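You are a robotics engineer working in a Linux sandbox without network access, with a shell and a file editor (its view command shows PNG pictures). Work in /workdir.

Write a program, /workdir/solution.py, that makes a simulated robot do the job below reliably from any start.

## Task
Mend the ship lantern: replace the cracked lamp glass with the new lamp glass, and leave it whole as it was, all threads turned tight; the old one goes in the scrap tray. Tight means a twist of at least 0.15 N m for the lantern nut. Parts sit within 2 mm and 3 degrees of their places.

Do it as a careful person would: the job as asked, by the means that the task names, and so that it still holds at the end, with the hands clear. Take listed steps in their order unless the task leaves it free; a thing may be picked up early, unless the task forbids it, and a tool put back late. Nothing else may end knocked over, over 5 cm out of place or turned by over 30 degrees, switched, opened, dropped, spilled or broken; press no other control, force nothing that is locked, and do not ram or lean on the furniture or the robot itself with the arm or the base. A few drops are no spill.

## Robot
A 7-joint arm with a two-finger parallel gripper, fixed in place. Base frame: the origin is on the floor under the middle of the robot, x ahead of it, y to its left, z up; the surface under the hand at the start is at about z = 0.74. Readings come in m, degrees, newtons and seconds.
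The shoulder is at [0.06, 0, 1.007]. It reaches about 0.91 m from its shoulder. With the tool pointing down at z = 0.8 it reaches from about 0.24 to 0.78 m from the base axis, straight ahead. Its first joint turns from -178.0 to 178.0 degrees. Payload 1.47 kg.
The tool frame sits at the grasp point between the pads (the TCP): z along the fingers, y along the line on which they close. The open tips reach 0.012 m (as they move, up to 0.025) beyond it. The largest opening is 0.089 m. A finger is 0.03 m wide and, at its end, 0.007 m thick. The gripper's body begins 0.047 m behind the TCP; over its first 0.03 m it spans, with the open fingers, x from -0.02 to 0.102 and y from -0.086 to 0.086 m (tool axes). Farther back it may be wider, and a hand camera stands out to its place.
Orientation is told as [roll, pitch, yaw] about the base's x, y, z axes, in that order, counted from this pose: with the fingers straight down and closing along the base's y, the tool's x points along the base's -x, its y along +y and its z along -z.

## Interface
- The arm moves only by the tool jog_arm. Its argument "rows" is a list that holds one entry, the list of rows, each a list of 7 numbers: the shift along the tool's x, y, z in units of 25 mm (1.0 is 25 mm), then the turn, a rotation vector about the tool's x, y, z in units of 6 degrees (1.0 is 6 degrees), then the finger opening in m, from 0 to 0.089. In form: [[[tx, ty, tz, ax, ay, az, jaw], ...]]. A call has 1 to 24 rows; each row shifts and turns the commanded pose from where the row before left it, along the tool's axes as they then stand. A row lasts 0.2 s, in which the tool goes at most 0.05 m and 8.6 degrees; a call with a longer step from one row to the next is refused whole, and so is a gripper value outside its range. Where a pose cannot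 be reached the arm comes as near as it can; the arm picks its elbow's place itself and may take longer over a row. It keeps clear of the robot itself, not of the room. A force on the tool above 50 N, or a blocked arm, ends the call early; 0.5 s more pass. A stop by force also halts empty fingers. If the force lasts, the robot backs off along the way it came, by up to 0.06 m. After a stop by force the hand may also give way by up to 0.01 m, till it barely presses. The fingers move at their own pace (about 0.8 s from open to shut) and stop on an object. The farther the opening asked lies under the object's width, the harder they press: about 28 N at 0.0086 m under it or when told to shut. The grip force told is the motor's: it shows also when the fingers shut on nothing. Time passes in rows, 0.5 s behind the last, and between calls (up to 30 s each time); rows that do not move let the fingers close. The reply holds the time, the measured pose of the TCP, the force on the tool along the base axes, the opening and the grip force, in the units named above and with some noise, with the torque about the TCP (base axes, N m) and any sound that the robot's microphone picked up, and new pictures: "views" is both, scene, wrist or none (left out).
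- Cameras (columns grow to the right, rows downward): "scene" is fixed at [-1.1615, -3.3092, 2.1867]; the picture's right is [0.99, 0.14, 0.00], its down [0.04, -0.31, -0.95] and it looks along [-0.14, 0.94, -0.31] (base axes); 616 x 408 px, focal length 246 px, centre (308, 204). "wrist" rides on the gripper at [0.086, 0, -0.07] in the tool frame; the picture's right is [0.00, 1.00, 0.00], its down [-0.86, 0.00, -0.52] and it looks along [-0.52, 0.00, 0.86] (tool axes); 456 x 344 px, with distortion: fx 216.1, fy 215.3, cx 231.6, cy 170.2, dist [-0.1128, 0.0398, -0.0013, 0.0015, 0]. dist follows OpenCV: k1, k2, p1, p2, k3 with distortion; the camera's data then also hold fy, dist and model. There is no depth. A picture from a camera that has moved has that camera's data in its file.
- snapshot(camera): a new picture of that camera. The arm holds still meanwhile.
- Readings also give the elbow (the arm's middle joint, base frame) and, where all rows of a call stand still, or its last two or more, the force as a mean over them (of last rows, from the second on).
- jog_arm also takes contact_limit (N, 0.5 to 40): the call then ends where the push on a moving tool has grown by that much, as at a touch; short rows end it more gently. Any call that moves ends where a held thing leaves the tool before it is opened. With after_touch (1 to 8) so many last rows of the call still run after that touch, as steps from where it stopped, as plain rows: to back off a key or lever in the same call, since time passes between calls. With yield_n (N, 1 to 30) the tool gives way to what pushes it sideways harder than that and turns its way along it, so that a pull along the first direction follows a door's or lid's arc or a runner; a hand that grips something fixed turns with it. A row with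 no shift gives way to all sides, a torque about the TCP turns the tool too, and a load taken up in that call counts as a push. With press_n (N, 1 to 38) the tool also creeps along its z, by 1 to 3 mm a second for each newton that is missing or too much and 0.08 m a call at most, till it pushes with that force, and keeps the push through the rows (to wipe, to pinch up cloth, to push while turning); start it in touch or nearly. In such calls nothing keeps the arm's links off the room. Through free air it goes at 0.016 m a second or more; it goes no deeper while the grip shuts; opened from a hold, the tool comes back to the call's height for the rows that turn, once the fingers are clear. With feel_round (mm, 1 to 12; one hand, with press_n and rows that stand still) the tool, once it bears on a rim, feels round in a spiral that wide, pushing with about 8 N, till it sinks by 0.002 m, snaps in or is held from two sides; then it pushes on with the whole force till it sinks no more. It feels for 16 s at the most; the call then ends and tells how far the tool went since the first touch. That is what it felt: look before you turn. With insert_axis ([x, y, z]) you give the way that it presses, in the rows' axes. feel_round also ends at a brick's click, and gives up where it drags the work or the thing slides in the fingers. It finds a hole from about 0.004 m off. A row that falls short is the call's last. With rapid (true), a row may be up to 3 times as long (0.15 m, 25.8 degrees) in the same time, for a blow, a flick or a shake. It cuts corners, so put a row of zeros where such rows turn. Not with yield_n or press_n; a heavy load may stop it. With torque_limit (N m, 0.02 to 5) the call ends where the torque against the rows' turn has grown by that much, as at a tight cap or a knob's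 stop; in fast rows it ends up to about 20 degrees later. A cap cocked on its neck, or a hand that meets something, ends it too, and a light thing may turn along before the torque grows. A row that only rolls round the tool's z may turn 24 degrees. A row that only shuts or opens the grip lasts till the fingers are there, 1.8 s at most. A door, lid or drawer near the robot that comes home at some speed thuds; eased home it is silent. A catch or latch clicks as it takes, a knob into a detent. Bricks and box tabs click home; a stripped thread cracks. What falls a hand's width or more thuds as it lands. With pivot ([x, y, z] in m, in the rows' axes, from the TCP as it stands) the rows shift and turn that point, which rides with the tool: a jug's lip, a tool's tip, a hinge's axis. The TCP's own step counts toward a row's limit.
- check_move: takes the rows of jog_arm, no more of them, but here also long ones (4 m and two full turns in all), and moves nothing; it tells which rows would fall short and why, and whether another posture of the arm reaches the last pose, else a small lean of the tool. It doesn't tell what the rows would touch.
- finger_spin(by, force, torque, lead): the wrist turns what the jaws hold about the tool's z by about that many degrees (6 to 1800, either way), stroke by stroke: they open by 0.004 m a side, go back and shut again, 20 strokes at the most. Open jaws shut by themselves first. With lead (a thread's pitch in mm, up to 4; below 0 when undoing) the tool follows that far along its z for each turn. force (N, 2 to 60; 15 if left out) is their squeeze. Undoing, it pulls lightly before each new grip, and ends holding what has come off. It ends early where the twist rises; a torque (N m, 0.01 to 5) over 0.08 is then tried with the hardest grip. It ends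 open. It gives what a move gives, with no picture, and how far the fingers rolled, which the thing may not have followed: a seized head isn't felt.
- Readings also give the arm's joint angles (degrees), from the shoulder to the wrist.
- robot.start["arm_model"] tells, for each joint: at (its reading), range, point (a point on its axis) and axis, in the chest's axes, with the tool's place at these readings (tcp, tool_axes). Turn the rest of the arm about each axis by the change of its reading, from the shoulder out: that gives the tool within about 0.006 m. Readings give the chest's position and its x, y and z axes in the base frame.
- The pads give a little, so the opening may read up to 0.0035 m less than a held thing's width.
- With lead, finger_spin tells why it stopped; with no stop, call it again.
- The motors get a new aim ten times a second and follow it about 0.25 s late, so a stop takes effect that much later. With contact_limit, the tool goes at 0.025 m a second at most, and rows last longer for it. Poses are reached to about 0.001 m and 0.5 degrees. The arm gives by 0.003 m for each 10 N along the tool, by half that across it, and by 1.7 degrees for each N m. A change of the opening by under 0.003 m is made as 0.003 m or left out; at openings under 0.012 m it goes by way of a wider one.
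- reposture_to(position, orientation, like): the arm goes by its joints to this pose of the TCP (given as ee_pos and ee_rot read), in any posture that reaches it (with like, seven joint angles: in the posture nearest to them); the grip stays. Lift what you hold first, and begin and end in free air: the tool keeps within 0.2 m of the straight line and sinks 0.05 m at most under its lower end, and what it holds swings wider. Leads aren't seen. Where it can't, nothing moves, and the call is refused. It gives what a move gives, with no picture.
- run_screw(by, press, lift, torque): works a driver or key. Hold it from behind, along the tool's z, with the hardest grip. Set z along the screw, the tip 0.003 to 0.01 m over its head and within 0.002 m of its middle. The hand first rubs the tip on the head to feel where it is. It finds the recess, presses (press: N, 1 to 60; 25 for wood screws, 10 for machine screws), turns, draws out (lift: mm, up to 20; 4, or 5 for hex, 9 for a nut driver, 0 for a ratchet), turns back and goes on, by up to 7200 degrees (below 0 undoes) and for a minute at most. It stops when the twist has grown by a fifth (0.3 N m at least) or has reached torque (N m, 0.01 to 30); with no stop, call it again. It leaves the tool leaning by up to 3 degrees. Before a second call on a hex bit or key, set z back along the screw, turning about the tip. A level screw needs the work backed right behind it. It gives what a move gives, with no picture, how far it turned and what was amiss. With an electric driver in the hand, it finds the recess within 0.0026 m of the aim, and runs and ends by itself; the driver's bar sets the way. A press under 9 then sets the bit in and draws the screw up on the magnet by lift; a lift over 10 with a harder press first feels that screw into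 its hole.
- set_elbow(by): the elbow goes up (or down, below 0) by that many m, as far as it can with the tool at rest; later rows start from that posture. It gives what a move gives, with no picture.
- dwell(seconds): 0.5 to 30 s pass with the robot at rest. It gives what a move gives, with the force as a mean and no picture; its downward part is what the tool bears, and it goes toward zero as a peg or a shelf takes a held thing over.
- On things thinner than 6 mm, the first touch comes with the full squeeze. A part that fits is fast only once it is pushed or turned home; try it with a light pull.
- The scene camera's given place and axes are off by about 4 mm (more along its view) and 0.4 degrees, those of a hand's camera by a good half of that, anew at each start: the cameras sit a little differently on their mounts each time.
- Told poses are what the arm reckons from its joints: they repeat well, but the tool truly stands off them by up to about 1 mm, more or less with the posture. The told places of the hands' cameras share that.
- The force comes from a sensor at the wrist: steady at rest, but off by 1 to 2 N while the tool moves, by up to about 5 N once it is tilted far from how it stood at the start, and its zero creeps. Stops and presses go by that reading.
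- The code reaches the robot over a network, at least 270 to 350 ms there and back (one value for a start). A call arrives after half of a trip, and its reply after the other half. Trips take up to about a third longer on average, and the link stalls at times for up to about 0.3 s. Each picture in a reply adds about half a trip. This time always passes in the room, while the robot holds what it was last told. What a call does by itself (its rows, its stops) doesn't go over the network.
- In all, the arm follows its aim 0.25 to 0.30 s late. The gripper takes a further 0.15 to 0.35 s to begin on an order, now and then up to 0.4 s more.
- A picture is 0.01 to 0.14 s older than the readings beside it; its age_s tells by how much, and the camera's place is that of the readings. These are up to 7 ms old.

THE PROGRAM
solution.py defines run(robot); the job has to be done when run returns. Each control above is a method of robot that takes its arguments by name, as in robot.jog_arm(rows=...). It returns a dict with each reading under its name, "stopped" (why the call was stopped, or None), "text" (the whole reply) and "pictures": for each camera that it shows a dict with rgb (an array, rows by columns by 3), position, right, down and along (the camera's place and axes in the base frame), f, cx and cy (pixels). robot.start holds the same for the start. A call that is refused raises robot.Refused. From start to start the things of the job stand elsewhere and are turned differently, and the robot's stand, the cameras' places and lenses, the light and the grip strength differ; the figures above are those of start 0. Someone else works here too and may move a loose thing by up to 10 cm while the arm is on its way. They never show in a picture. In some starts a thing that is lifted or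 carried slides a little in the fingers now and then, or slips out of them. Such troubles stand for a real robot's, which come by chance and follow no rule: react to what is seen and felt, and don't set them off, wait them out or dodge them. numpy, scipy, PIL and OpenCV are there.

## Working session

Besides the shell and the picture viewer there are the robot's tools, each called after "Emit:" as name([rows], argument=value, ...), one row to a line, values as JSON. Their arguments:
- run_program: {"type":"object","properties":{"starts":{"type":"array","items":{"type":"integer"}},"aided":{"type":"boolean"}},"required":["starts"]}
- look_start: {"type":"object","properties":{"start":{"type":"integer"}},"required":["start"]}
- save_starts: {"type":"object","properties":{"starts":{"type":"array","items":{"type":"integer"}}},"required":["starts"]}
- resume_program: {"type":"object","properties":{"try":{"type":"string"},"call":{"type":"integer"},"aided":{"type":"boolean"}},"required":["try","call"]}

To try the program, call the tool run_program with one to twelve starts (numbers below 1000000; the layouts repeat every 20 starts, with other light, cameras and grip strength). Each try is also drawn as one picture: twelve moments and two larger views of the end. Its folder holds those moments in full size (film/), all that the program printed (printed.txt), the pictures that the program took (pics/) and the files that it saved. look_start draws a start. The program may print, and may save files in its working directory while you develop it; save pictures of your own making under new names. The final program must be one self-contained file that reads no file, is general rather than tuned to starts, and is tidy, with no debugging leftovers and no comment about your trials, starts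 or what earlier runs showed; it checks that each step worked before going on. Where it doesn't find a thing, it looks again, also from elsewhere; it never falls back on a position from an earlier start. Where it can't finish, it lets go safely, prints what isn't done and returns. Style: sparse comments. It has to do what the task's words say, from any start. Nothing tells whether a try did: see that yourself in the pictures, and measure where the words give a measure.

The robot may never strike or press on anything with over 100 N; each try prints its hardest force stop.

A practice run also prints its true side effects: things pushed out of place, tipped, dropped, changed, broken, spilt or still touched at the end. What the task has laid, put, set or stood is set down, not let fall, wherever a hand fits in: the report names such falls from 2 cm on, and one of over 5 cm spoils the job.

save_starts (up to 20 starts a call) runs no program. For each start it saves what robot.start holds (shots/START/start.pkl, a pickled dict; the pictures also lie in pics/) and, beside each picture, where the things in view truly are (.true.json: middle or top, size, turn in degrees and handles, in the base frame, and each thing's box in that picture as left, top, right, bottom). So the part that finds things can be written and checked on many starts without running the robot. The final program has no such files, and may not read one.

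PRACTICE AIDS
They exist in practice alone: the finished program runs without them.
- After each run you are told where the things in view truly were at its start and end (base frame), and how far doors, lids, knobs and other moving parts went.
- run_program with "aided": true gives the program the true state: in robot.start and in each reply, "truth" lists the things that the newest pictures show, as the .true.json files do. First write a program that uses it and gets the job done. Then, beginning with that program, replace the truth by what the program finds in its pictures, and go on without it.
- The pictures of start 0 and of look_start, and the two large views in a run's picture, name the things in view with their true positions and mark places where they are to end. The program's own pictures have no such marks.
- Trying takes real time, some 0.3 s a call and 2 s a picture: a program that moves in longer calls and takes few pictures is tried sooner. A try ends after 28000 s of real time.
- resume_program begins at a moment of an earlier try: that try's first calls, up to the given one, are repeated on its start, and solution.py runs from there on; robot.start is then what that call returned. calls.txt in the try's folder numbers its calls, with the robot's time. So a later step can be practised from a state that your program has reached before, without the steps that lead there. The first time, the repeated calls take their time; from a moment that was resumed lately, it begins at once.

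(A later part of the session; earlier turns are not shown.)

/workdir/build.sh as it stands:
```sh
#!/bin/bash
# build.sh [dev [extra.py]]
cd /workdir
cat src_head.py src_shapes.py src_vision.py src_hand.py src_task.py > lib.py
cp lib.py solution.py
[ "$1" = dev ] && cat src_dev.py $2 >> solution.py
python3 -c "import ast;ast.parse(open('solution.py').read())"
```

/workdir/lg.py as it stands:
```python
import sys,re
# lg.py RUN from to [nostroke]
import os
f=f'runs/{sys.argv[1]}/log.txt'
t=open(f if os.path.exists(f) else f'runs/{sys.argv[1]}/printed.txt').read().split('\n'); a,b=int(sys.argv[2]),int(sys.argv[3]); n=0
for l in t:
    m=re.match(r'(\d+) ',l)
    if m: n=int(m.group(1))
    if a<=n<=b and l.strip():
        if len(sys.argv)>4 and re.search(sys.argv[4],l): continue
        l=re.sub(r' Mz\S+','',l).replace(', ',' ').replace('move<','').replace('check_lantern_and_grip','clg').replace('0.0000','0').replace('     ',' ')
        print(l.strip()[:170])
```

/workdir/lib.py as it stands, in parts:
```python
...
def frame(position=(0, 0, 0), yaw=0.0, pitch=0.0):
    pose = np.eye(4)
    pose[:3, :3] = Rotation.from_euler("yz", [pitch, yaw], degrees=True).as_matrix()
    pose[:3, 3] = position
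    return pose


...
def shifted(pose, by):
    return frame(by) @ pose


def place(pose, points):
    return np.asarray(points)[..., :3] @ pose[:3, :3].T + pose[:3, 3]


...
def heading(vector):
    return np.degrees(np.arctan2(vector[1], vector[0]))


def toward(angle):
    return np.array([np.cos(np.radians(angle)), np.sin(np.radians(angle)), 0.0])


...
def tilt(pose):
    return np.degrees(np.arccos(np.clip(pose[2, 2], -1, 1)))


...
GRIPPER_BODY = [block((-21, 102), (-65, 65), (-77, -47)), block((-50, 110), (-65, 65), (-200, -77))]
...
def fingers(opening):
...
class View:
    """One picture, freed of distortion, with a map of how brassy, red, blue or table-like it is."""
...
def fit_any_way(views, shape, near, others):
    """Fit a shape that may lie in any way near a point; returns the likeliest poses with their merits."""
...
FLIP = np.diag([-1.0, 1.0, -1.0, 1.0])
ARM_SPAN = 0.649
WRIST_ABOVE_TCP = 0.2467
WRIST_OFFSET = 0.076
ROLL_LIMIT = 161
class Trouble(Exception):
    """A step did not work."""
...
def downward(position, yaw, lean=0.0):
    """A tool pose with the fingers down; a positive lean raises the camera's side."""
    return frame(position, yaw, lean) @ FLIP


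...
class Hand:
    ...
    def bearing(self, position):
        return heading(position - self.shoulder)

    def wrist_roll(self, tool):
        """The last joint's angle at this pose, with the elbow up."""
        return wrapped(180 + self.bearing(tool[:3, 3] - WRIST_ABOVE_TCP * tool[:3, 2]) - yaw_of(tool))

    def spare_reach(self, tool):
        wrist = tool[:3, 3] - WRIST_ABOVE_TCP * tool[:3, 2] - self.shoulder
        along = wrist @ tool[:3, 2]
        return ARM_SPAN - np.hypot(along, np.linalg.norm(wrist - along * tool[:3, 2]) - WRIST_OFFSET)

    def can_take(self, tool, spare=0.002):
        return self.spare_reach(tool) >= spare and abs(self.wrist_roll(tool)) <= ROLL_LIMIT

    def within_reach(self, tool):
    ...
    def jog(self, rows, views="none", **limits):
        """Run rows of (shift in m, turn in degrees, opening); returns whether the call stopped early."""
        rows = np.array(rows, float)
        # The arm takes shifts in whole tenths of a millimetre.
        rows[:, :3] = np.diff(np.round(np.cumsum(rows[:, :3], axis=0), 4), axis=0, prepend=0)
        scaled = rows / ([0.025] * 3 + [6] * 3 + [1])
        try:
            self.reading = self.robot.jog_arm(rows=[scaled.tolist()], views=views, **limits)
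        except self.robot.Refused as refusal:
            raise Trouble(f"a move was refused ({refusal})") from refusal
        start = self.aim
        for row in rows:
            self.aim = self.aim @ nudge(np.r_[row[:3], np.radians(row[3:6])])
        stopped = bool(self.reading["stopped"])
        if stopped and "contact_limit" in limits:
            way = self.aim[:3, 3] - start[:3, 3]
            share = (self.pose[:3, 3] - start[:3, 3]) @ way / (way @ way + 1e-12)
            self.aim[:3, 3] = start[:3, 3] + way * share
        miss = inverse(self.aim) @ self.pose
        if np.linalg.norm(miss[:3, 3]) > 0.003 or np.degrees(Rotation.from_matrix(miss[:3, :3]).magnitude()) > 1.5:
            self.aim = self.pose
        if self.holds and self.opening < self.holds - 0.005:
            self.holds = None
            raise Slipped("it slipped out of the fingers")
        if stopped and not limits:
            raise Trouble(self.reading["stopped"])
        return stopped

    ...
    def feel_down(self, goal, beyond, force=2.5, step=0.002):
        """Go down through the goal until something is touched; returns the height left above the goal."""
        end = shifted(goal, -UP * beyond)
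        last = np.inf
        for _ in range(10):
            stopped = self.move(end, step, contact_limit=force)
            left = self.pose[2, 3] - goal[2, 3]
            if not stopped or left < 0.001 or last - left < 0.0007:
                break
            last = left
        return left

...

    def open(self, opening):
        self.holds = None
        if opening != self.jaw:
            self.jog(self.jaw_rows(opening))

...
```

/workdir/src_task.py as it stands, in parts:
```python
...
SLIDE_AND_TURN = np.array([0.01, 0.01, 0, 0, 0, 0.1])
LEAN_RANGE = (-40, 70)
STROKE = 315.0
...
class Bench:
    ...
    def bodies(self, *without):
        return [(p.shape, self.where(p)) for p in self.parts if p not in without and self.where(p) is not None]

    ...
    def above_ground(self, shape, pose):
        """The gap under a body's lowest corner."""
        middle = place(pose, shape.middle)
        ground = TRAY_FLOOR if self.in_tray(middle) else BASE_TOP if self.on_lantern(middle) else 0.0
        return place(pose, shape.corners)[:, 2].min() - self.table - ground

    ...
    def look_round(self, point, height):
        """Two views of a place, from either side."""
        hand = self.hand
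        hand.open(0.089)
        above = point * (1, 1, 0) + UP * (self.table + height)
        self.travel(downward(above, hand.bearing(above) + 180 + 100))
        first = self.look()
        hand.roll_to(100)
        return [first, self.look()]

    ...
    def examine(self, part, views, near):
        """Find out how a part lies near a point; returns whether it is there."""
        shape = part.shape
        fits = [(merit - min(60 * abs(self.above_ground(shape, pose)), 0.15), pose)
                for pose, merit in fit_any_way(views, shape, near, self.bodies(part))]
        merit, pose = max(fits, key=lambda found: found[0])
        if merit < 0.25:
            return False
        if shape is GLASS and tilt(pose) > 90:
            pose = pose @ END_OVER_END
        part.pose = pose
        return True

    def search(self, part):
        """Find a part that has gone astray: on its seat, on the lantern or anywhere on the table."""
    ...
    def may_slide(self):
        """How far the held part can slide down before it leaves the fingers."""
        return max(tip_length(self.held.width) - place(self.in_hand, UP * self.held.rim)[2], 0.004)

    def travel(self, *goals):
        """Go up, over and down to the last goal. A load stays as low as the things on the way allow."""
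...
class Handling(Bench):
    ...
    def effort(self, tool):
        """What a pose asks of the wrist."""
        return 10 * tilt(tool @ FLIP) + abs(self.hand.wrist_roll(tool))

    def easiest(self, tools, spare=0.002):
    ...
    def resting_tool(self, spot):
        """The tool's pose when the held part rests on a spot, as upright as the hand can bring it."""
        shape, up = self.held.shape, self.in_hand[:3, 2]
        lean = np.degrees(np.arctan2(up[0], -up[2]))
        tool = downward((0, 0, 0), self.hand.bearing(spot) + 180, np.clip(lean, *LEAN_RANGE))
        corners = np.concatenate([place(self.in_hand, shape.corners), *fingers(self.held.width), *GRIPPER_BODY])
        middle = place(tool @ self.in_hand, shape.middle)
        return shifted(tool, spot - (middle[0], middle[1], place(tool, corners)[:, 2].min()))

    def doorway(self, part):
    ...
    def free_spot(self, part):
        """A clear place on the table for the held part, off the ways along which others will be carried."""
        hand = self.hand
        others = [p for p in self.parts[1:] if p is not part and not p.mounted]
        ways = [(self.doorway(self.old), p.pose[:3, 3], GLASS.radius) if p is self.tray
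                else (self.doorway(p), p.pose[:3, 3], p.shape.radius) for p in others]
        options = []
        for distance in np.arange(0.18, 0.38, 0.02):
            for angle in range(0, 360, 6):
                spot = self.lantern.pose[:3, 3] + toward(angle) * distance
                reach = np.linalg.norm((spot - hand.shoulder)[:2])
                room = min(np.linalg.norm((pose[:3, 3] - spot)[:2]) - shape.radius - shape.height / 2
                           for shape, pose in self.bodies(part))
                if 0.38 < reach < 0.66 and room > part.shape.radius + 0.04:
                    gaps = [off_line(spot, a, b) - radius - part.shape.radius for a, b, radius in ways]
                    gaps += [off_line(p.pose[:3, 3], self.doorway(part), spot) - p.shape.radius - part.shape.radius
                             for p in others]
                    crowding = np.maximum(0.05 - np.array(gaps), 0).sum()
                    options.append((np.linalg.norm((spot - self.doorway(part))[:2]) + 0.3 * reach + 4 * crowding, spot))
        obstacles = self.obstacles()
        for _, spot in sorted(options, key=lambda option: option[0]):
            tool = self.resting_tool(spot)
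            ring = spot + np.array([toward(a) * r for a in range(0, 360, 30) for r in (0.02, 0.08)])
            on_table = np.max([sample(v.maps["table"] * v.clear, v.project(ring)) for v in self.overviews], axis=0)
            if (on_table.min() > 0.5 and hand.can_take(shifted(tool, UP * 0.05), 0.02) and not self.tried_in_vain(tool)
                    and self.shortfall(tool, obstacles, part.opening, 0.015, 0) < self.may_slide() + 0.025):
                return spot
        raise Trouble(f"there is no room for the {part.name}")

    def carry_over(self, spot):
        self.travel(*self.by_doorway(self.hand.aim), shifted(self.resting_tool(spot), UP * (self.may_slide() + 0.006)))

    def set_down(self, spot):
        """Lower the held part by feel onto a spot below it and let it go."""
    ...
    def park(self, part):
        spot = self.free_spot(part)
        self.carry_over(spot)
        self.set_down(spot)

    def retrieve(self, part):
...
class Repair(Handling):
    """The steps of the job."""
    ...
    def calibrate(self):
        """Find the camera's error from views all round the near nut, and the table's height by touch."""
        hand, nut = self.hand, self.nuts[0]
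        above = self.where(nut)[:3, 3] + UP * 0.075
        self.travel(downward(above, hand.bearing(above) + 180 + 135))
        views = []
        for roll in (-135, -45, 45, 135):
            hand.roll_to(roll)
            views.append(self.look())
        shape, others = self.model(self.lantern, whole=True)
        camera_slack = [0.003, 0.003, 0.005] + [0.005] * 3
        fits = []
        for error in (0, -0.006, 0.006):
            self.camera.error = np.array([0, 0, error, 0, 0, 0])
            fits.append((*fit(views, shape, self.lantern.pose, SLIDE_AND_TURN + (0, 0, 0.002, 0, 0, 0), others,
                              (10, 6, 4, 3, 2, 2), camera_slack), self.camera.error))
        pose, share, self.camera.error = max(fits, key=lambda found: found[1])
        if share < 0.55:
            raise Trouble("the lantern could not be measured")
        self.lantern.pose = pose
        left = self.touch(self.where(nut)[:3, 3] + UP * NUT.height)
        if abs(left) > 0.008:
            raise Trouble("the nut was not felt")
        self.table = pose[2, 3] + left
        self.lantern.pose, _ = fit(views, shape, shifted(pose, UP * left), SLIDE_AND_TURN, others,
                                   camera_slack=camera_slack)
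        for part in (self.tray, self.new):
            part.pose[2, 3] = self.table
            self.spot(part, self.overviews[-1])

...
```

```bash
cd /workdir; python3 lg.py 017_start9 52 95 'fit ' | cut -c1-230 ; python3 lg.py 017_start3 128 150 'fit '
```

```text
52 132s feel_down<take<pick_up [0.2466 -0.5574 0.7711] [-0.1 -20.1 108.7] F[0.8 0.7 -0.6] w0.0384/0 J[-73 54 2 67 -2 79 1]
53 134s grip<take<pick_up [0.2465 -0.5573 0.7711] [-0.1 -20.1 108.7] F[0.6 0.8 -0.3] w0.0244/27 J[-73 54 2 67 -2 79 1]
54 136s rise<take<pick_up [0.2467 -0.5571 0.788] [-0.1 -20.1 108.7] F[0.6 0.6 -1.2] w0.0244/28 J[-73 52 2 67 -2 81 1]
55 PIC 11 pick_up<_tip<SCENARIO [0.2464 -0.5571 0.7874] w0.0244 F[0.7 0.9 -1.2]
TRUE nut[0.244 -0.549 0.763] y76 t0
inhand [ 2.2  0.  32.7] tilt 20.1
TIP nut  call 55
56 141s travel<_tip<SCENARIO [0.2443 -0.5496 0.8025] [-0.4 59.9 -166.5] F[0.7 1.1 -4.2] w0.0244/28 J[-130 64 54 93 13 58 -113]
57 146s feel_down<_tip<SCENARIO [0.2443 -0.5495 0.7672] [-0.5 59.9 -166.7] F[0.0 1.2 -3.8] w0.0244/28 J[-128 67 52 91 12 56 -115]
58 147s open<let_go<_tip [0.2443 -0.5495 0.7674] [0.3 60.1 -166.0] F[-0.2 1.1 -3.3] w0.0384/0 J[-129 68 52 91 12 56 -115]
59 149s rise<_tip<SCENARIO [0.2441 -0.5498 0.8276] [0.4 60.1 -166.0] F[0.5 1.8 -3.7] w0.0384/0 J[-131 61 55 94 14 59 -112]
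60 151s open<survey_views<search [0.2436 -0.5498 0.827] [0.0 60.1 -166.3] F[0.1 1.2 -3.6] w0.0888/0 J[-131 61 55 94 14 59 -112]
61 154s travel<survey_views<search [0.265 -0.5212 1.0703] [0.1 27.1 111.3] F[-0.6 0.1 -0.9] w0.0888/0 J[-153 -21 75 113 30 48 -20]
62 PIC 12 survey_views<search<retrieve [0.2648 -0.5214 1.0703] w0.0888 F[-0.6 0.2 -0.7]
TRUE nut[0.262 -0.545 0.752] y103 t90
63 160s travel<look_round<search [0.2629 -0.5457 0.9159] [0.0 0.0 -149.6] F[-0.1 0.4 -0.2] w0.0888/0 J[-116 40 62 92 -37 71 -77]
64 PIC 13 look_round<search<retrieve [0.2624 -0.5457 0.9159] w0.0888 F[0.0 0.0 -0.1]
65 163s roll_to<look_round<search [0.2617 -0.5455 0.9159] [0.1 -0.2 10.1] F[-0.4 0.3 -0.4] w0.0888/0 J[-93 26 28 94 -13 63 109]
66 PIC 14 look_round<search<retrieve [0.2622 -0.5453 0.916] w0.0888 F[0.1 0.5 -0.5]
EXAM pic 14 nut (array([ 0.262 -0.546  0.752]) 90) true ([0.262 -0.545 0.752] 90)
67 168s open<retrieve<_settle [0.2624 -0.5454 0.916] [0.1 -0.2 10.5] F[0.1 0.4 -0.5] w0.0384/0 J[-93 26 28 94 -13 63 108]
68 170s travel<retrieve<_settle [0.248 -0.5487 0.8035] [0.1 -39.9 11.1] F[0.1 0.9 -2.1] w0.0384/0 J[-118 45 41 101 16 48 73]
69 171s take<retrieve<_settle [0.2475 -0.5481 0.8036] [0.1 -39.8 11.1] F[-0.1 0.9 -2.1] w0.0384/0 J[-118 45 41 101 16 48 73]
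70 173s feel_down<take<retrieve [0.2472 -0.5484 0.7712] [0.1 -39.8 11.1] F[0.1 1.4 -1.7] w0.0384/0 J[-116 49 40 100 16 45 71]
71 175s grip<take<retrieve [0.2471 -0.5485 0.7714] [0.1 -39.8 11.1] F[0.2 1.6 -1.5] w0.0232/25 J[-116 49 40 100 16 45 71]
72 177s rise<take<retrieve [0.2477 -0.5484 0.7877] [0.1 -39.8 11.1] F[0.4 0.7 -2.3] w0.0232/25 J[-117 47 40 101 16 47 72]
73 181s travel<carry_over<park [0.2369 -0.531 0.7804] [0.0 49.7 108.4] F[-1.1 0.8 -2.2] w0.0232/26 J[-104 30 31 124 -165 20 151]
74 184s feel_down<set_down<park [0.2372 -0.5311 0.7682] [0.0 49.7 108.5] F[-1.4 0.3 -1.4] w0.0232/25 J[-110 34 36 124 -163 22 145] TOUCH
75 185s open<let_go<set_down [0.2373 -0.5311 0.7682] [0.0 49.7 108.5] F[-1.5 0.4 -1.5] w0.0384/0 J[-110 34 36 124 -163 22 145]
76 187s rise<set_down<park [0.2374 -0.5307 0.8031] [0.0 49.7 108.5] F[-1.1 0.3 -1.8] w0.0384/0 J[-114 29 40 124 -158 18 141]
77 189s open<survey_views<search [0.2375 -0.5309 0.8031] [0.0 49.7 108.5] F[-1.1 0.2 -1.7] w0.0888/0 J[-114 29 40 124 -158 19 141]
78 192s travel<survey_views<search [0.237 -0.5309 1.0709] [0.0 27.1 108.5] F[-0.9 0.1 -0.7] w0.0888/0 J[-135 -9 61 114 12 43 -8]
79 PIC 15 survey_views<search<retrieve [0.2377 -0.5314 1.0704] w0.0888 F[-0.7 0.4 -0.6]
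80 197s travel<look_round<search [0.2437 -0.5501 0.9158] [-0.2 0.0 -151.7] F[0.5 0.7 -0.1] w0.0888/0 J[-116 37 58 92 -33 69 -80]
81 PIC 16 look_round<search<retrieve [0.2441 -0.5498 0.9154] w0.0888 F[0.5 0.7 -0.5]
82 201s roll_to<look_round<search [0.2443 -0.5491 0.9153] [0.2 0.0 8.4] F[0.9 0.8 -0.6] w0.0888/0 J[-91 25 23 94 -11 63 107]
83 PIC 17 look_round<search<retrieve [0.2441 -0.5493 0.9155] w0.0888 F[0.2 0.8 -0.3]
EXAM pic 17 nut (array([ 0.244 -0.55   0.752]) 161) true ([0.244 -0.549 0.747] 0)
84 206s open<retrieve<_settle [0.2441 -0.5493 0.9155] [0.1 0.0 8.7] F[0.1 0.3 -0.2] w0.0380/0 J[-91 25 23 94 -11 63 107]
85 211s travel<retrieve<_settle [0.2452 -0.5444 0.8542] [8.1 -12.2 -163.0] F[0.2 0.9 -0.2] w0.0380/0 J[-111 34 50 106 -49 55 -54]
86 213s travel<retrieve<_settle [0.2457 -0.5436 0.7998] [9.2 -13.8 -139.4] F[0.2 0.3 -0.4] w0.0380/0 J[-114 38 49 112 -61 42 -69]
87 214s take<retrieve<_settle [0.2453 -0.5434 0.8006] [9.3 -13.7 -139.4] F[0.0 0.4 0.0] w0.0380/0 J[-114 38 49 112 -61 42 -69]
88 216s feel_down<take<retrieve [0.2457 -0.5442 0.7738] [9.3 -13.8 -139.5] F[-0.3 0.1 -0.5] w0.0380/0 J[-111 41 46 112 -64 40 -66]
89 218s grip<take<retrieve [0.2455 -0.5437 0.7729] [9.3 -13.7 -139.5] F[-0.2 0.0 -0.2] w0.0252/28 J[-111 41 46 112 -64 40 -66]
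90 220s rise<take<retrieve [0.2455 -0.5437 0.7891] [9.3 -13.7 -139.5] F[0.1 0.7 -0.7] w0.0252/28 J[-112 39 47 112 -62 41 -68]
91 225s travel<carry_over<park [0.2325 -0.531 0.779] [1.1 69.9 109.3] F[-0.7 0.4 -3.3] w0.0252/28 J[-105 62 35 134 -2 -76 -33] stopped in row 20: the arm was blocked (for
trouble stopped in row 20: the arm was blocked (forearm on something outside); the commanded pose is now the measured one call 91
92 226s rise<get_clear<_settle [0.2335 -0.5308 0.7981] [0.9 69.9 109.2] F[-1.3 0.5 -3.2] w0.0252/28 J[-106 58 36 136 -1 -75 -33]  ['the forearm leant on something up to 6
93 228s travel<carry_over<park [0.2377 -0.5303 0.7807] [1.2 70.2 109.6] F[-1.7 1.4 -3.1] w0.0252/28 J[-104 62 34 134 -2 -77 -33] stopped in row 2: the arm was blocked (fo
trouble stopped in row 2: the arm was blocked (forearm on something outside); the commanded pose is now the measured one call 93
94 229s rise<get_clear<_settle [0.2375 -0.5302 0.8004] [1.0 70.2 109.4] F[-1.2 0.9 -2.9] w0.0252/28 J[-105 58 36 136 0 -76 -32]  ['the forearm leant on something up to 12
95 231s travel<carry_over<park [0.237 -0.5314 0.7805] [-0.1 70.2 108.3] F[-1.0 0.4 -3.2] w0.0252/27 J[-104 61 34 134 -2 -76 -32] stopped in row 2: the arm was blocked (fo
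trouble stopped in row 2: the arm was blocked (forearm on something outside); the commanded pose is now the measured one call 95
FAILED nut 230.8
128 310s feel_down<set_down<park [0.4013 -0.3495 0.77] [-0.4 70.2 133.9] F[0.0 0.5 1.2] w0.0231/25 J[-27 58 -18 144 3 -89 17] stopped in row 3: the arm was blocked (hand 
129 312s open<let_go<set_down [0.4013 -0.3494 0.7701] [-0.4 70.2 133.8] F[-0.1 0.4 1.9] w0.0384/0 J[-27 58 -18 144 3 -89 17]  ['the wrist leant on something up to 6 N' 'h
130 313s rise<set_down<park [0.4008 -0.3496 0.805] [-0.4 70.1 133.8] F[-0.3 0.6 1.8] w0.0384/0 J[-26 50 -20 149 2 -86 17]  ['hardest press of base trunk or arm so far: 71
131 315s open<survey_views<search [0.4009 -0.3494 0.8051] [-0.4 70.2 133.8] F[-0.3 0.7 1.9] w0.0888/0 J[-26 50 -20 149 2 -86 17]  ['hardest press of base trunk or arm so 
132 318s travel<survey_views<search [0.4506 -0.4008 1.0698] [-0.1 27.2 134.1] F[0.2 -0.2 0.8] w0.0888/0 J[-71 -4 24 115 3 42 -2]  ['hardest press of base trunk or arm so 
133 PIC 26 survey_views<search<retrieve [0.4506 -0.4008 1.0702] w0.0888 F[0.2 0.2 0.8]
TRUE nut[0.414 -0.363 0.752] y-136 t90
134 323s travel<look_round<search [0.4122 -0.3641 0.8494] [0.1 0.1 -126.1] F[0.1 -0.7 0.3] w0.0888/0 J[-70 17 25 118 -9 47 -93]  ['hardest press of base trunk or arm so f
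135 PIC 27 look_round<search<retrieve [0.4121 -0.3639 0.8495] w0.0888 F[-0.2 0.1 0.0]
136 327s roll_to<look_round<search [0.4123 -0.3645 0.8493] [-0.2 -0.2 33.7] F[0.1 0.3 0.1] w0.0888/0 J[-44 15 -3 118 1 46 99]  ['hardest press of base trunk or arm so far
137 PIC 28 look_round<search<retrieve [0.4122 -0.364 0.8493] w0.0888 F[0.0 0.1 0.3]
EXAM pic 28 nut (array([ 0.414 -0.364  0.752]) 87) true ([0.414 -0.363 0.752] 90)
138 331s open<retrieve<_settle [0.4122 -0.364 0.8492] [-0.2 -0.2 34.1] F[-0.2 -0.1 0.1] w0.0375/0 J[-44 15 -3 118 1 46 99]  ['hardest press of base trunk or arm so far: 7
139 335s travel<retrieve<_settle [0.4156 -0.3645 0.8038] [-0.3 3.2 133.7] F[-0.2 -0.1 0.1] w0.0375/0 J[-57 20 12 122 -6 35 5]  ['hardest press of base trunk or arm so far
140 336s take<retrieve<_settle [0.4156 -0.3646 0.8042] [-0.3 3.2 133.5] F[-0.1 0.2 0.2] w0.0375/0 J[-57 20 12 122 -6 35 5]  ['hardest press of base trunk or arm so far: 7
141 338s feel_down<take<retrieve [0.4152 -0.364 0.773] [-0.3 3.2 133.5] F[-0.3 0.1 0.1] w0.0375/0 J[-58 24 12 123 -9 31 7]  ['hardest press of base trunk or arm so far: 7
142 339s grip<take<retrieve [0.4153 -0.3641 0.773] [-0.3 3.2 133.5] F[0.1 0.0 0.1] w0.0231/26 J[-58 24 12 123 -9 31 7]  ['hardest press of base trunk or arm so far: 71 N'
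143 341s rise<take<retrieve [0.4154 -0.3644 0.7889] [-0.3 3.2 133.5] F[0.1 0.2 -0.3] w0.0231/25 J[-59 22 13 123 -8 33 6]  ['hardest press of base trunk or arm so far: 71 
144 344s travel<carry_over<park [0.4038 -0.3509 0.7749] [0.0 70.1 134.3] F[-0.3 0.3 1.5] w0.0231/26 J[-29 56 -16 144 3 -88 15]  ['hardest press of base trunk or arm so fa
145 346s feel_down<set_down<park [0.4039 -0.3512 0.7707] [-0.3 70.2 133.9] F[0.0 0.2 1.3] w0.0231/26 J[-29 57 -15 144 3 -89 15] stopped in row 6: the arm was blocked (han
146 347s feel_down<set_down<park [0.4039 -0.3513 0.7716] [-0.5 70.5 133.7] F[-0.1 0.5 1.3] w0.0231/25 J[-29 57 -15 144 3 -89 15] stopped in row 3: the arm was blocked (ha
trouble the nut did not come to rest call 146
147 349s rise<get_clear<_settle [0.4039 -0.3512 0.7906] [-0.4 70.4 133.8] F[0.1 0.2 1.5] w0.0231/26 J[-29 53 -16 146 2 -87 14]  ['hardest press of base trunk or arm so fa
148 350s travel<carry_over<park [0.3835 -0.3538 0.7743] [-0.4 70.4 131.8] F[-0.1 0.4 1.5] w0.0231/25 J[-30 57 -16 146 4 -91 16]  ['hardest press of base trunk or arm so f
149 352s feel_down<set_down<park [0.3834 -0.3535 0.7692] [-0.3 70.3 131.9] F[-0.1 0.0 1.9] w0.0231/25 J[-30 58 -16 145 4 -91 16] stopped in row 6: the arm was blocked (ha
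150 354s feel_down<set_down<park [0.3833 -0.3538 0.7705] [-0.5 70.6 131.7] F[-0.2 0.3 1.6] w0.0231/25 J[-30 58 -16 145 4 -91 16] stopped in row 4: the arm was blocked (ha
```

```bash
cd /workdir; python3 - <<'E'
import re,glob,os,numpy as np
for d in sorted(glob.glob('runs/01[4-6]*')):
    f=d+'/log.txt' if os.path.exists(d+'/log.txt') else d+'/printed.txt'
    J=[];who=[]
    for l in open(f):
        m=re.search(r' J\[([^\]]*)\]',l)
        if m:
            v=[float(x) for x in m.group(1).split(',')]
            if len(v)==7: J.append(v); who.append(l.split()[2]+' '+re.findall(r'\[[^\]]*\]',l)[1])
    if not J: print(d,'none'); continue
    J=np.array(J); i=J[:,5].argmin()
    print(d[5:], 'minJ6',J[i],who[i],'max|J3| %d max|J5| %d'%(abs(J[:,2]).max(),abs(J[:,4]).max()), 'short', open(f).read().count('out of reach'))
E
grep -h "scrap" runs/016_start*/log.txt | grep -v "fit " | head -30 | cut -c1-200
```

```text
runs/014_start1 none
runs/014_start2 none
runs/014_start3 none
runs/014_start4 none
runs/015_start1 none
runs/015_start10 none
runs/015_start11 none
runs/015_start12 none
runs/015_start13 none
runs/015_start14 none
runs/015_start3 none
runs/015_start5 none
runs/015_start6 none
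runs/015_start7 none
runs/015_start8 none
runs/015_start9 none
runs/016_start15 none
runs/016_start16 none
runs/016_start17 none
runs/016_start18 none
runs/016_start19 none
runs/016_start20 none
runs/016_start22 none
runs/016_start24 none
runs/016_start27 none
runs/016_start31 none
runs/016_start34 none
runs/016_start6 none
     TRUE ship lantern[0.445, -0.536, 0.799] y-160 t0; new[0.623, -0.298, 0.777] y17 t0; hood[0.445, -0.536, 0.86] y-160 t0; nut[0.494, -0.517, 0.851] y-160 t0; nut[0.395, -0.554, 0.851] y-160 t0; cra
     TRUE scrap tray[0.306, -0.734, 0.754] y-131 t0
107 PIC 22 overview<find<scrap_old_glass [0.2417, -0.5301, 1.0699] w0.0888 F[-0.6, 0.0, 0.0] 
108 277s travel<sight_lantern<scrap_old_glass [0.4457, -0.5351, 0.9151] [0.0, 0.1, 110.7] F[0.0, -0.6, 0.4] Mz0.00 w0.0888/0 J3,4,7 -46 65 -1  
109 PIC 23 sight_lantern<scrap_old_glass [0.4453, -0.5353, 0.9152] w0.0888 F[-0.6, -0.5, -0.1] 
110 280s open<pick_up<scrap_old_glass [0.4453, -0.5353, 0.9153] [0.0, 0.1, 110.7] F[-0.6, -0.6, 0.0] Mz0.00 w0.0759/0 J3,4,7 -46 65 -1  
111 283s travel<pick_up<scrap_old_glass [0.4458, -0.5351, 0.8751] [0.2, 15.2, -159.1] F[-0.3, -0.4, 0.0] Mz-0.01 w0.0759/0 J3,4,7 -25 75 -96  
112 PIC 24 pick_up<scrap_old_glass [0.4456, -0.535, 0.8752] w0.0759 F[-0.3, -0.2, -0.1] 
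113 285s pick_up<scrap_old_glass [0.4454, -0.5347, 0.867] [0.2, 15.2, -159.3] F[0.0, 0.4, -0.4] Mz-0.03 w0.0759/0 J3,4,7 -25 76 -97  
114 288s feel_down<pick_up<scrap_old_glass [0.4453, -0.5352, 0.8354] [0.2, 15.1, -159.3] F[-0.5, -0.3, -0.2] Mz-0.01 w0.0759/0 J3,4,7 -25 77 -99  
115 289s grip<pick_up<scrap_old_glass [0.4454, -0.5352, 0.8355] [0.2, 15.1, -159.3] F[-0.6, -0.2, 0.0] Mz-0.02 w0.0560/27 J3,4,7 -25 77 -99  
117 PIC 25 lift<pick_up<scrap_old_glass [0.4455, -0.5349, 0.8512] w0.0560 F[-0.2, 0.2, -0.8] 
118 298s travel<set_down<scrap_old_glass [0.3561, -0.5574, 0.9598] [0.1, 15.5, 158.7] F[-0.6, 0.2, -0.7] Mz-0.02 w0.0560/28 J3,4,7 -39 90 -62  
119 302s travel<set_down<scrap_old_glass [0.3045, -0.722, 0.8505] [0.0, 15.3, 108.7] F[-0.4, 0.4, -0.6] Mz-0.01 w0.0560/28 J3,4,7 -41 51 -15  
120 PIC 26 set_down<scrap_old_glass [0.3044, -0.7219, 0.8502] w0.0560 F[-0.5, 0.3, -0.9] 
121 305s set_down<scrap_old_glass [0.3047, -0.7226, 0.8237] [0.0, 15.3, 108.8] F[-0.5, -0.2, -0.7] Mz0.01 w0.0560/28 J3,4,7 -40 52 -16  
122 307s feel_down<set_down<scrap_old_glass [0.3047, -0.7229, 0.8157] [0.1, 15.3, 108.8] F[-0.4, -0.1, 0.7] Mz0.00 w0.0560/29 J3,4,7 -39 52 -16 TOUCH 
124 311s rise<scrap_old_glass [0.304, -0.7221, 0.8659] [0.2, 15.2, 108.8] F[-0.8, 0.0, 0.2] Mz0.02 w0.0764/0 J3,4,7 -40 50 -14  
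     TRUE ship lantern[0.466, -0.528, 0.799] y-151 t0; new[0.618, -0.4, 0.777] y67 t0; hood[0.466, -0.528, 0.86] y-151 t0; nut[0.513, -0.503, 0.851] y-151 t0; nut[0.42, -0.554, 0.851] y-151 t0; cracke
     TRUE scrap tray[0.316, -0.737, 0.754] y-129 t0
105 PIC 22 overview<find<scrap_old_glass [0.244, -0.5287, 1.07] w0.0888 F[0.4, 0.7, 0.1] 
106 273s travel<sight_lantern<scrap_old_glass [0.4662, -0.529, 0.9161] [-0.1, 0.0, 119.6] F[0.4, 0.5, 0.0] Mz0.02 w0.0888/0 J3,4,7 1 62 8  
107 PIC 23 sight_lantern<scrap_old_glass [0.4663, -0.5284, 0.9155] w0.0888 F[0.5, 0.2, 0.0] 
108 276s open<pick_up<scrap_old_glass [0.4663, -0.5284, 0.9155] [-0.1, 0.0, 119.4] F[0.4, 0.2, -0.1] Mz0.01 w0.0760/0 J3,4,7 0 62 8  
109 280s travel<pick_up<scrap_old_glass [0.4666, -0.5282, 0.8754] [0.1, 14.8, -150.6] F[0.4, 0.0, -0.7] Mz0.02 w0.0760/0 J3,4,7 21 71 -85  
110 PIC 24 pick_up<scrap_old_glass [0.4666, -0.5282, 0.8755] w0.0760 F[0.2, 0.0, -0.6] 
111 282s pick_up<scrap_old_glass [0.4663, -0.5275, 0.8675] [0.1, 14.8, -150.6] F[0.4, -0.2, -0.4] Mz0.03 w0.0760/0 J3,4,7 21 72 -85  
112 284s feel_down<pick_up<scrap_old_glass [0.4666, -0.5277, 0.8352] [0.1, 14.8, -150.7] F[0.3, 0.2, -0.2] Mz0.02 w0.0760/0 J3,4,7 21 73 -86  
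113 286s grip<pick_up<scrap_old_glass [0.4666, -0.5276, 0.8355] [0.1, 14.8, -150.6] F[0.2, -0.1, 0.1] Mz0.03 w0.0560/28 J3,4,7 21 73 -86  
115 PIC 25 lift<pick_up<scrap_old_glass [0.4665, -0.528, 0.851] w0.0560 F[0.1, -0.1, -1.7] 
```

```bash
cd /workdir; python3 - <<'E'
import re
def sub(f,a,b):
    s=open(f).read(); assert s.count(a)==1,(f,a,s.count(a)); open(f,'w').write(s.replace(a,b))
sub('src_hand.py','''ARM_SPAN = 0.649
''','''UPPER_ARM, FOREARM = 0.2978, 0.3512
FOREARM_KINK = 12.75
''')
sub('src_hand.py','''        return ARM_SPAN - np.hypot(along, np.linalg.norm(wrist - along * tool[:3, 2]) - WRIST_OFFSET)

    def can_take(self, tool, spare=0.002):
        return self.spare_reach(tool) >= spare and abs(self.wrist_roll(tool)) <= ROLL_LIMIT
''','''        return UPPER_ARM + FOREARM - np.hypot(along, np.linalg.norm(wrist - along * tool[:3, 2]) - WRIST_OFFSET)

    def wrist_bend(self, tool):
        """The angle from the forearm down to the fingers; the wrist flips over where it passes zero."""
        wrist = tool[:3, 3] - WRIST_ABOVE_TCP * tool[:3, 2] - self.shoulder
        lean = np.arctan2(tool[:3, 2] @ toward(heading(wrist)), -tool[2, 2])
        out, up = np.hypot(*wrist[:2]) - WRIST_OFFSET * np.cos(lean), wrist[2] - WRIST_OFFSET * np.sin(lean)
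        span = np.hypot(out, up)
        dip = np.arccos(np.clip((FOREARM ** 2 + span ** 2 - UPPER_ARM ** 2) / (2 * FOREARM * span), -1, 1))
        return 90 - FOREARM_KINK + np.degrees(np.arctan2(up, out) - dip - lean)

    def can_take(self, tool, spare=0.002):
        return self.spare_reach(tool) >= spare and abs(self.wrist_roll(tool)) <= ROLL_LIMIT and self.wrist_bend(tool) > 5
''')
sub('src_hand.py','''        if stopped and not limits:
''','''        if stopped and (not limits or "blocked" in self.reading["stopped"]):
''')
sub('src_hand.py','''            left = self.pose[2, 3] - goal[2, 3]
''','''            left = self.pose[2, 3] - goal[2, 3]
            if not stopped and left + beyond > 0.004:
                raise Trouble("the arm does not reach down there")
''')
sub('src_hand.py','''    def open(self, opening):
''','''    def straighten(self, goal):
        """If the arm has got twisted, go to a goal in free air in the plain posture."""
        joints = self.reading["joint angles"]
        if max(abs(joints[2]), abs(joints[4])) < 70 and joints[5] > 0:
            return
        plain = [self.bearing(goal[:3, 3]), 0, 0, 110, 0, self.wrist_bend(goal), self.wrist_roll(goal)]
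        angles = Rotation.from_matrix((goal @ FLIP)[:3, :3]).as_euler("xyz", degrees=True)
        with suppress(self.robot.Refused):
            self.reading = self.robot.reposture_to(position=goal[:3, 3].tolist(), orientation=angles.tolist(),
                                                   like=np.round(plain, 1).tolist())
            self.aim = self.pose

    def open(self, opening):
''')
sub('src_task.py','''            hand.open(0.089)
            self.travel(downward(position, bearing + 180, 27))
''','''            tool = downward(position, bearing + 180, 27)
            hand.open(0.089)
            self.travel(tool)
            hand.straighten(tool)
''')
sub('src_task.py','LEAN_RANGE = (-40, 70)','LEAN_RANGE = (-40, 60)')
sub('src_task.py','''        return 10 * tilt(tool @ FLIP) + abs(self.hand.wrist_roll(tool))
''','''        return 10 * tilt(tool @ FLIP) + abs(self.hand.wrist_roll(tool)) + 10 * max(20 - self.hand.wrist_bend(tool), 0)
''')
sub('src_task.py','''        shape, up = self.held.shape, self.in_hand[:3, 2]
        lean = np.degrees(np.arctan2(up[0], -up[2]))
        tool = downward((0, 0, 0), self.hand.bearing(spot) + 180, np.clip(lean, *LEAN_RANGE))
        corners = np.concatenate([place(self.in_hand, shape.corners), *fingers(self.held.width), *GRIPPER_BODY])
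        middle = place(tool @ self.in_hand, shape.middle)
        return shifted(tool, spot - (middle[0], middle[1], place(tool, corners)[:, 2].min()))
''','''        hand, shape, up = self.hand, self.held.shape, self.in_hand[:3, 2]
        lean = np.clip(np.degrees(np.arctan2(up[0], -up[2])), *LEAN_RANGE)
        corners = np.concatenate([place(self.in_hand, shape.corners), *fingers(self.held.width), *GRIPPER_BODY])
        tools = []
        for turn in (0, -90, 90):
            tool = downward((0, 0, 0), hand.bearing(spot) + 180 + turn, lean)
            middle = place(tool @ self.in_hand, shape.middle)
            tools.append(shifted(tool, spot - (middle[0], middle[1], place(tool, corners)[:, 2].min())))
        roll = hand.wrist_roll(hand.aim)
        return min([tool for tool in tools if hand.can_take(tool)] or tools[:1],
                   key=lambda tool: self.effort(tool) + 0.3 * abs(hand.wrist_roll(tool) - roll))
''')
sub('src_task.py','''        tool = self.resting_tool(spot)
        self.missed.append(tool)
        left = hand.feel_down(tool, 0.008)
        if not -0.007 < left < self.may_slide() + 0.003:
            raise Trouble(f"the {part.name} did not come to rest")
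        self.missed.pop()
''','''        left = hand.feel_down(self.resting_tool(spot), 0.008)
        if not -0.007 < left < self.may_slide() + 0.003:
            raise Trouble(f"the {part.name} did not come to rest")
''')
sub('src_task.py','''        self.carry_over(spot)
        self.set_down(spot)
''','''        self.missed.append(self.resting_tool(spot))
        self.carry_over(spot)
        self.set_down(spot)
        self.missed.pop()
''')
E
./build.sh
cat > t_e.py <<'E'
# replay examine records: t_e.py RUN...
import sys,pickle,numpy as np
from lib import *
class R:
    def __init__(s,st): s.start=st
st0=pickle.load(open('shots/0/start.pkl','rb'))
def tool(l):
    p=frame(l['pos']); p[:3,:3]=Rotation.from_euler('xyz',l['rot'],degrees=True).as_matrix(); return p@FLIP
def load(run):
    L=pickle.load(open(f'runs/{run}/log.pkl','rb'))
    st=dict(st0); st.update(pictures=L[0]['pics'],ee_pos=L[0]['pos'],ee_rot=L[0]['rot'],grip_width=L[0]['w'])
    return L,Repair(R(st))
def restore(job,e):
    job.camera.error=e['error'].copy(); job.table=e['table']
    for p,(pose,m,a) in zip(job.parts,e['state']): p.pose,p.mounted,p.above_seat=pose,m,a
if __name__=='__main__':
  for run in sys.argv[1:]:
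    L,job=load(run)
    for i,l in enumerate(L):
        if 'examine' not in l: continue
        e=l['examine']; restore(job,e); part=job.parts[e['me']]
        views=[View(job.camera,k['pics']['wrist'],tool(k),k['w']) for k in L[i-1:i+1]]
        true=[t for k in L[i-1:i+1] for t in k.get('truth') or [] if part.name.split()[0] in t['name']]
        t=min(true,key=lambda t:np.linalg.norm(np.array(t['centre'])-e['near']),default=None)
        fits=sorted(fit_any_way(views,part.shape,e['near'],job.bodies(part)),key=lambda f:-f[1])
        seen=[];out=[]
        for pose,m in fits:
            k=round(tilt(pose)/6)
            if k in seen: continue
            seen.append(k); out.append('t%d g%.1f m%.2f'%(tilt(pose),1000*job.above_ground(part.shape,pose),m))
        ok=job.examine(part,views,e['near'])
        print(run,i,part.name,'true',t and (t['centre'],t.get('tilt')),'->',ok and (np.round(place(part.pose,part.shape.middle),3),round(tilt(part.pose))),'|','; '.join(out[:5]))
E
python3 t_e.py 017_start9 017_start3
```

```text
017_start9 14 nut true ([0.262, -0.545, 0.752], 90) -> (array([ 0.262, -0.546,  0.752]), 90) | t89 g-0.8 m0.69; t134 g-4.0 m0.49; t38 g-0.3 m0.36; t84 g0.8 m0.34; t108 g-2.5 m0.33
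017_start9 17 nut true ([0.244, -0.549, 0.747], 0) -> (array([ 0.244, -0.55 ,  0.752]), 161) | t161 g0.8 m0.81; t2 g-0.5 m0.73; t123 g-2.3 m0.67; t54 g-2.8 m0.64; t81 g-1.0 m0.56
017_start3 14 nut true ([0.43, -0.337, 0.752], 90) -> (array([ 0.43 , -0.337,  0.752]), 89) | t89 g-0.2 m0.78; t145 g-0.0 m0.58; t19 g-0.6 m0.34; t112 g-1.4 m0.34; t65 g-0.7 m0.33
017_start3 17 nut true ([0.416, -0.366, 0.747], 0) -> (array([ 0.416, -0.366,  0.747]), 2) | t177 g2.1 m0.83; t1 g-0.2 m0.81; t46 g-3.7 m0.66; t111 g-1.1 m0.56; t110 g-1.2 m0.54
017_start3 22 nut true ([0.429, -0.335, 0.752], 90) -> (array([ 0.429, -0.335,  0.752]), 90) | t90 g0.0 m0.80; t146 g0.1 m0.59; t123 g-2.1 m0.40; t54 g-2.0 m0.40; t14 g-0.7 m0.37
017_start3 25 nut true None -> (array([ 0.416, -0.366,  0.747]), 180) | t179 g-0.5 m0.54; t2 g-2.9 m0.51; t103 g-6.5 m0.51; t114 g-8.1 m0.51; t74 g-5.9 m0.49
017_start3 28 nut true ([0.414, -0.363, 0.752], 90) -> (array([ 0.414, -0.364,  0.752]), 87) | t86 g0.2 m0.68; t90 g0.3 m0.52; t95 g-0.4 m0.51; t43 g-2.9 m0.26; t168 g4.4 m0.24
017_start3 31 nut true ([0.392, -0.362, 0.747], 0) -> (array([ 0.392, -0.362,  0.747]), 2) | t177 g2.0 m0.83; t1 g-0.3 m0.83; t51 g-3.8 m0.59; t127 g-3.3 m0.55; t110 g-1.5 m0.55
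017_start3 36 nut true ([0.433, -0.346, 0.752], 90) -> (array([ 0.432, -0.346,  0.751]), 89) | t88 g-0.6 m0.65; t73 g-1.6 m0.49; t101 g-2.2 m0.40; t164 g2.6 m0.26; t21 g0.9 m0.25
017_start3 39 nut true ([0.395, -0.369, 0.747], 0) -> (array([ 0.395, -0.369,  0.747]), 1) | t178 g2.4 m0.83; t1 g0.0 m0.78; t49 g-3.7 m0.63; t130 g-3.7 m0.60; t110 g-1.1 m0.56
```

```bash
cd /workdir; python3 - <<'E'
def sub(f,a,b):
    s=open(f).read(); assert s.count(a)==1,(f,a,s.count(a)); open(f,'w').write(s.replace(a,b))
sub('src_task.py','''        fits = [(merit - min(60 * abs(self.above_ground(shape, pose)), 0.15), pose)
                for pose, merit in fit_any_way(views, shape, near, self.bodies(part))]
''','''        fits = []
        for pose, merit in fit_any_way(views, shape, near, self.bodies(part)):
            off_balance = min(abs(tilt(pose) - tilt(rest)) for rest in shape.rests)
            fits.append((merit - min(60 * abs(self.above_ground(shape, pose)) + 0.01 * off_balance, 0.22), pose))
''')
E
./build.sh; python3 t_e.py 017_start9 017_start3 017_start2| cut -c1-130
sed -i "s/KINDS = .*/KINDS = ['glass', 'nut', 'nut', 'hood', 'hood', 'hood']/" sc_tip.py
./build.sh dev sc_tip.py
```

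```text
017_start9 14 nut true ([0.262, -0.545, 0.752], 90) -> (array([ 0.262, -0.546,  0.752]), 90) | t89 g-0.8 m0.69; t134 g-4.0 m0.49; 
017_start9 17 nut true ([0.244, -0.549, 0.747], 0) -> (array([ 0.244, -0.55 ,  0.747]), 2) | t161 g0.8 m0.81; t2 g-0.5 m0.73; t123
017_start3 14 nut true ([0.43, -0.337, 0.752], 90) -> (array([ 0.43 , -0.337,  0.752]), 89) | t89 g-0.2 m0.78; t145 g-0.0 m0.58; t
017_start3 17 nut true ([0.416, -0.366, 0.747], 0) -> (array([ 0.416, -0.366,  0.747]), 2) | t177 g2.1 m0.83; t1 g-0.2 m0.81; t46 
017_start3 22 nut true ([0.429, -0.335, 0.752], 90) -> (array([ 0.429, -0.335,  0.752]), 90) | t90 g0.0 m0.80; t146 g0.1 m0.59; t1
017_start3 25 nut true None -> (array([ 0.416, -0.366,  0.747]), 180) | t179 g-0.5 m0.54; t2 g-2.9 m0.51; t103 g-6.5 m0.51; t114 g
017_start3 28 nut true ([0.414, -0.363, 0.752], 90) -> (array([ 0.414, -0.364,  0.752]), 87) | t86 g0.2 m0.68; t90 g0.3 m0.52; t95
017_start3 31 nut true ([0.392, -0.362, 0.747], 0) -> (array([ 0.392, -0.362,  0.747]), 2) | t177 g2.0 m0.83; t1 g-0.3 m0.83; t51 
017_start3 36 nut true ([0.433, -0.346, 0.752], 90) -> (array([ 0.432, -0.346,  0.751]), 89) | t88 g-0.6 m0.65; t73 g-1.6 m0.49; t
017_start3 39 nut true ([0.395, -0.369, 0.747], 0) -> (array([ 0.395, -0.369,  0.747]), 1) | t178 g2.4 m0.83; t1 g0.0 m0.78; t49 g
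017_start2 10 new glass true ([0.27, -0.395, 0.768], 90) -> (array([ 0.269, -0.395,  0.767]), 90) | t90 g-2.2 m0.69; t86 g-2.3 m0.
017_start2 13 new glass true ([0.207, -0.437, 0.777], 0) -> (array([ 0.207, -0.437,  0.778]), 1) | t0 g-0.2 m0.64; t116 g14.9 m0.1
017_start2 18 new glass true ([0.272, -0.388, 0.768], 90) -> (array([ 0.272, -0.389,  0.767]), 89) | t90 g-2.2 m0.70; t83 g-7.5 m0
017_start2 21 new glass true ([0.209, -0.43, 0.777], 0) -> (array([ 0.209, -0.43 ,  0.778]), 0) | t0 g0.1 m0.63; t59 g15.7 m0.15; 
017_start2 26 new glass true ([0.282, -0.377, 0.768], 90) -> (array([ 0.282, -0.377,  0.767]), 90) | t89 g-1.6 m0.66; t101 g-5.8 m
017_start2 29 new glass true ([0.282, -0.377, 0.768], 90) -> (array([ 0.282, -0.378,  0.768]), 90) | t90 g-1.2 m0.70; t104 g-8.7 m
017_start2 32 new glass true ([0.223, -0.422, 0.777], 0) -> (array([ 0.223, -0.422,  0.778]), 1) | t0 g0.4 m0.65; t3 g-1.1 m0.57; 
```

```bash
cd /workdir; ./build.sh dev; tail -22 solution.py | head -8
```

```text
    left = _tc(self, point); print('     touch %.1f' % (left * 1000)); return left
Repair.touch = _touch
_wk = Repair.work
def _work(self):
    JOB.append(self)
    if SCENARIO: return SCENARIO(self)
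    _wk(self)
    print('JOB DONE at', self.hand.reading['time'])
```

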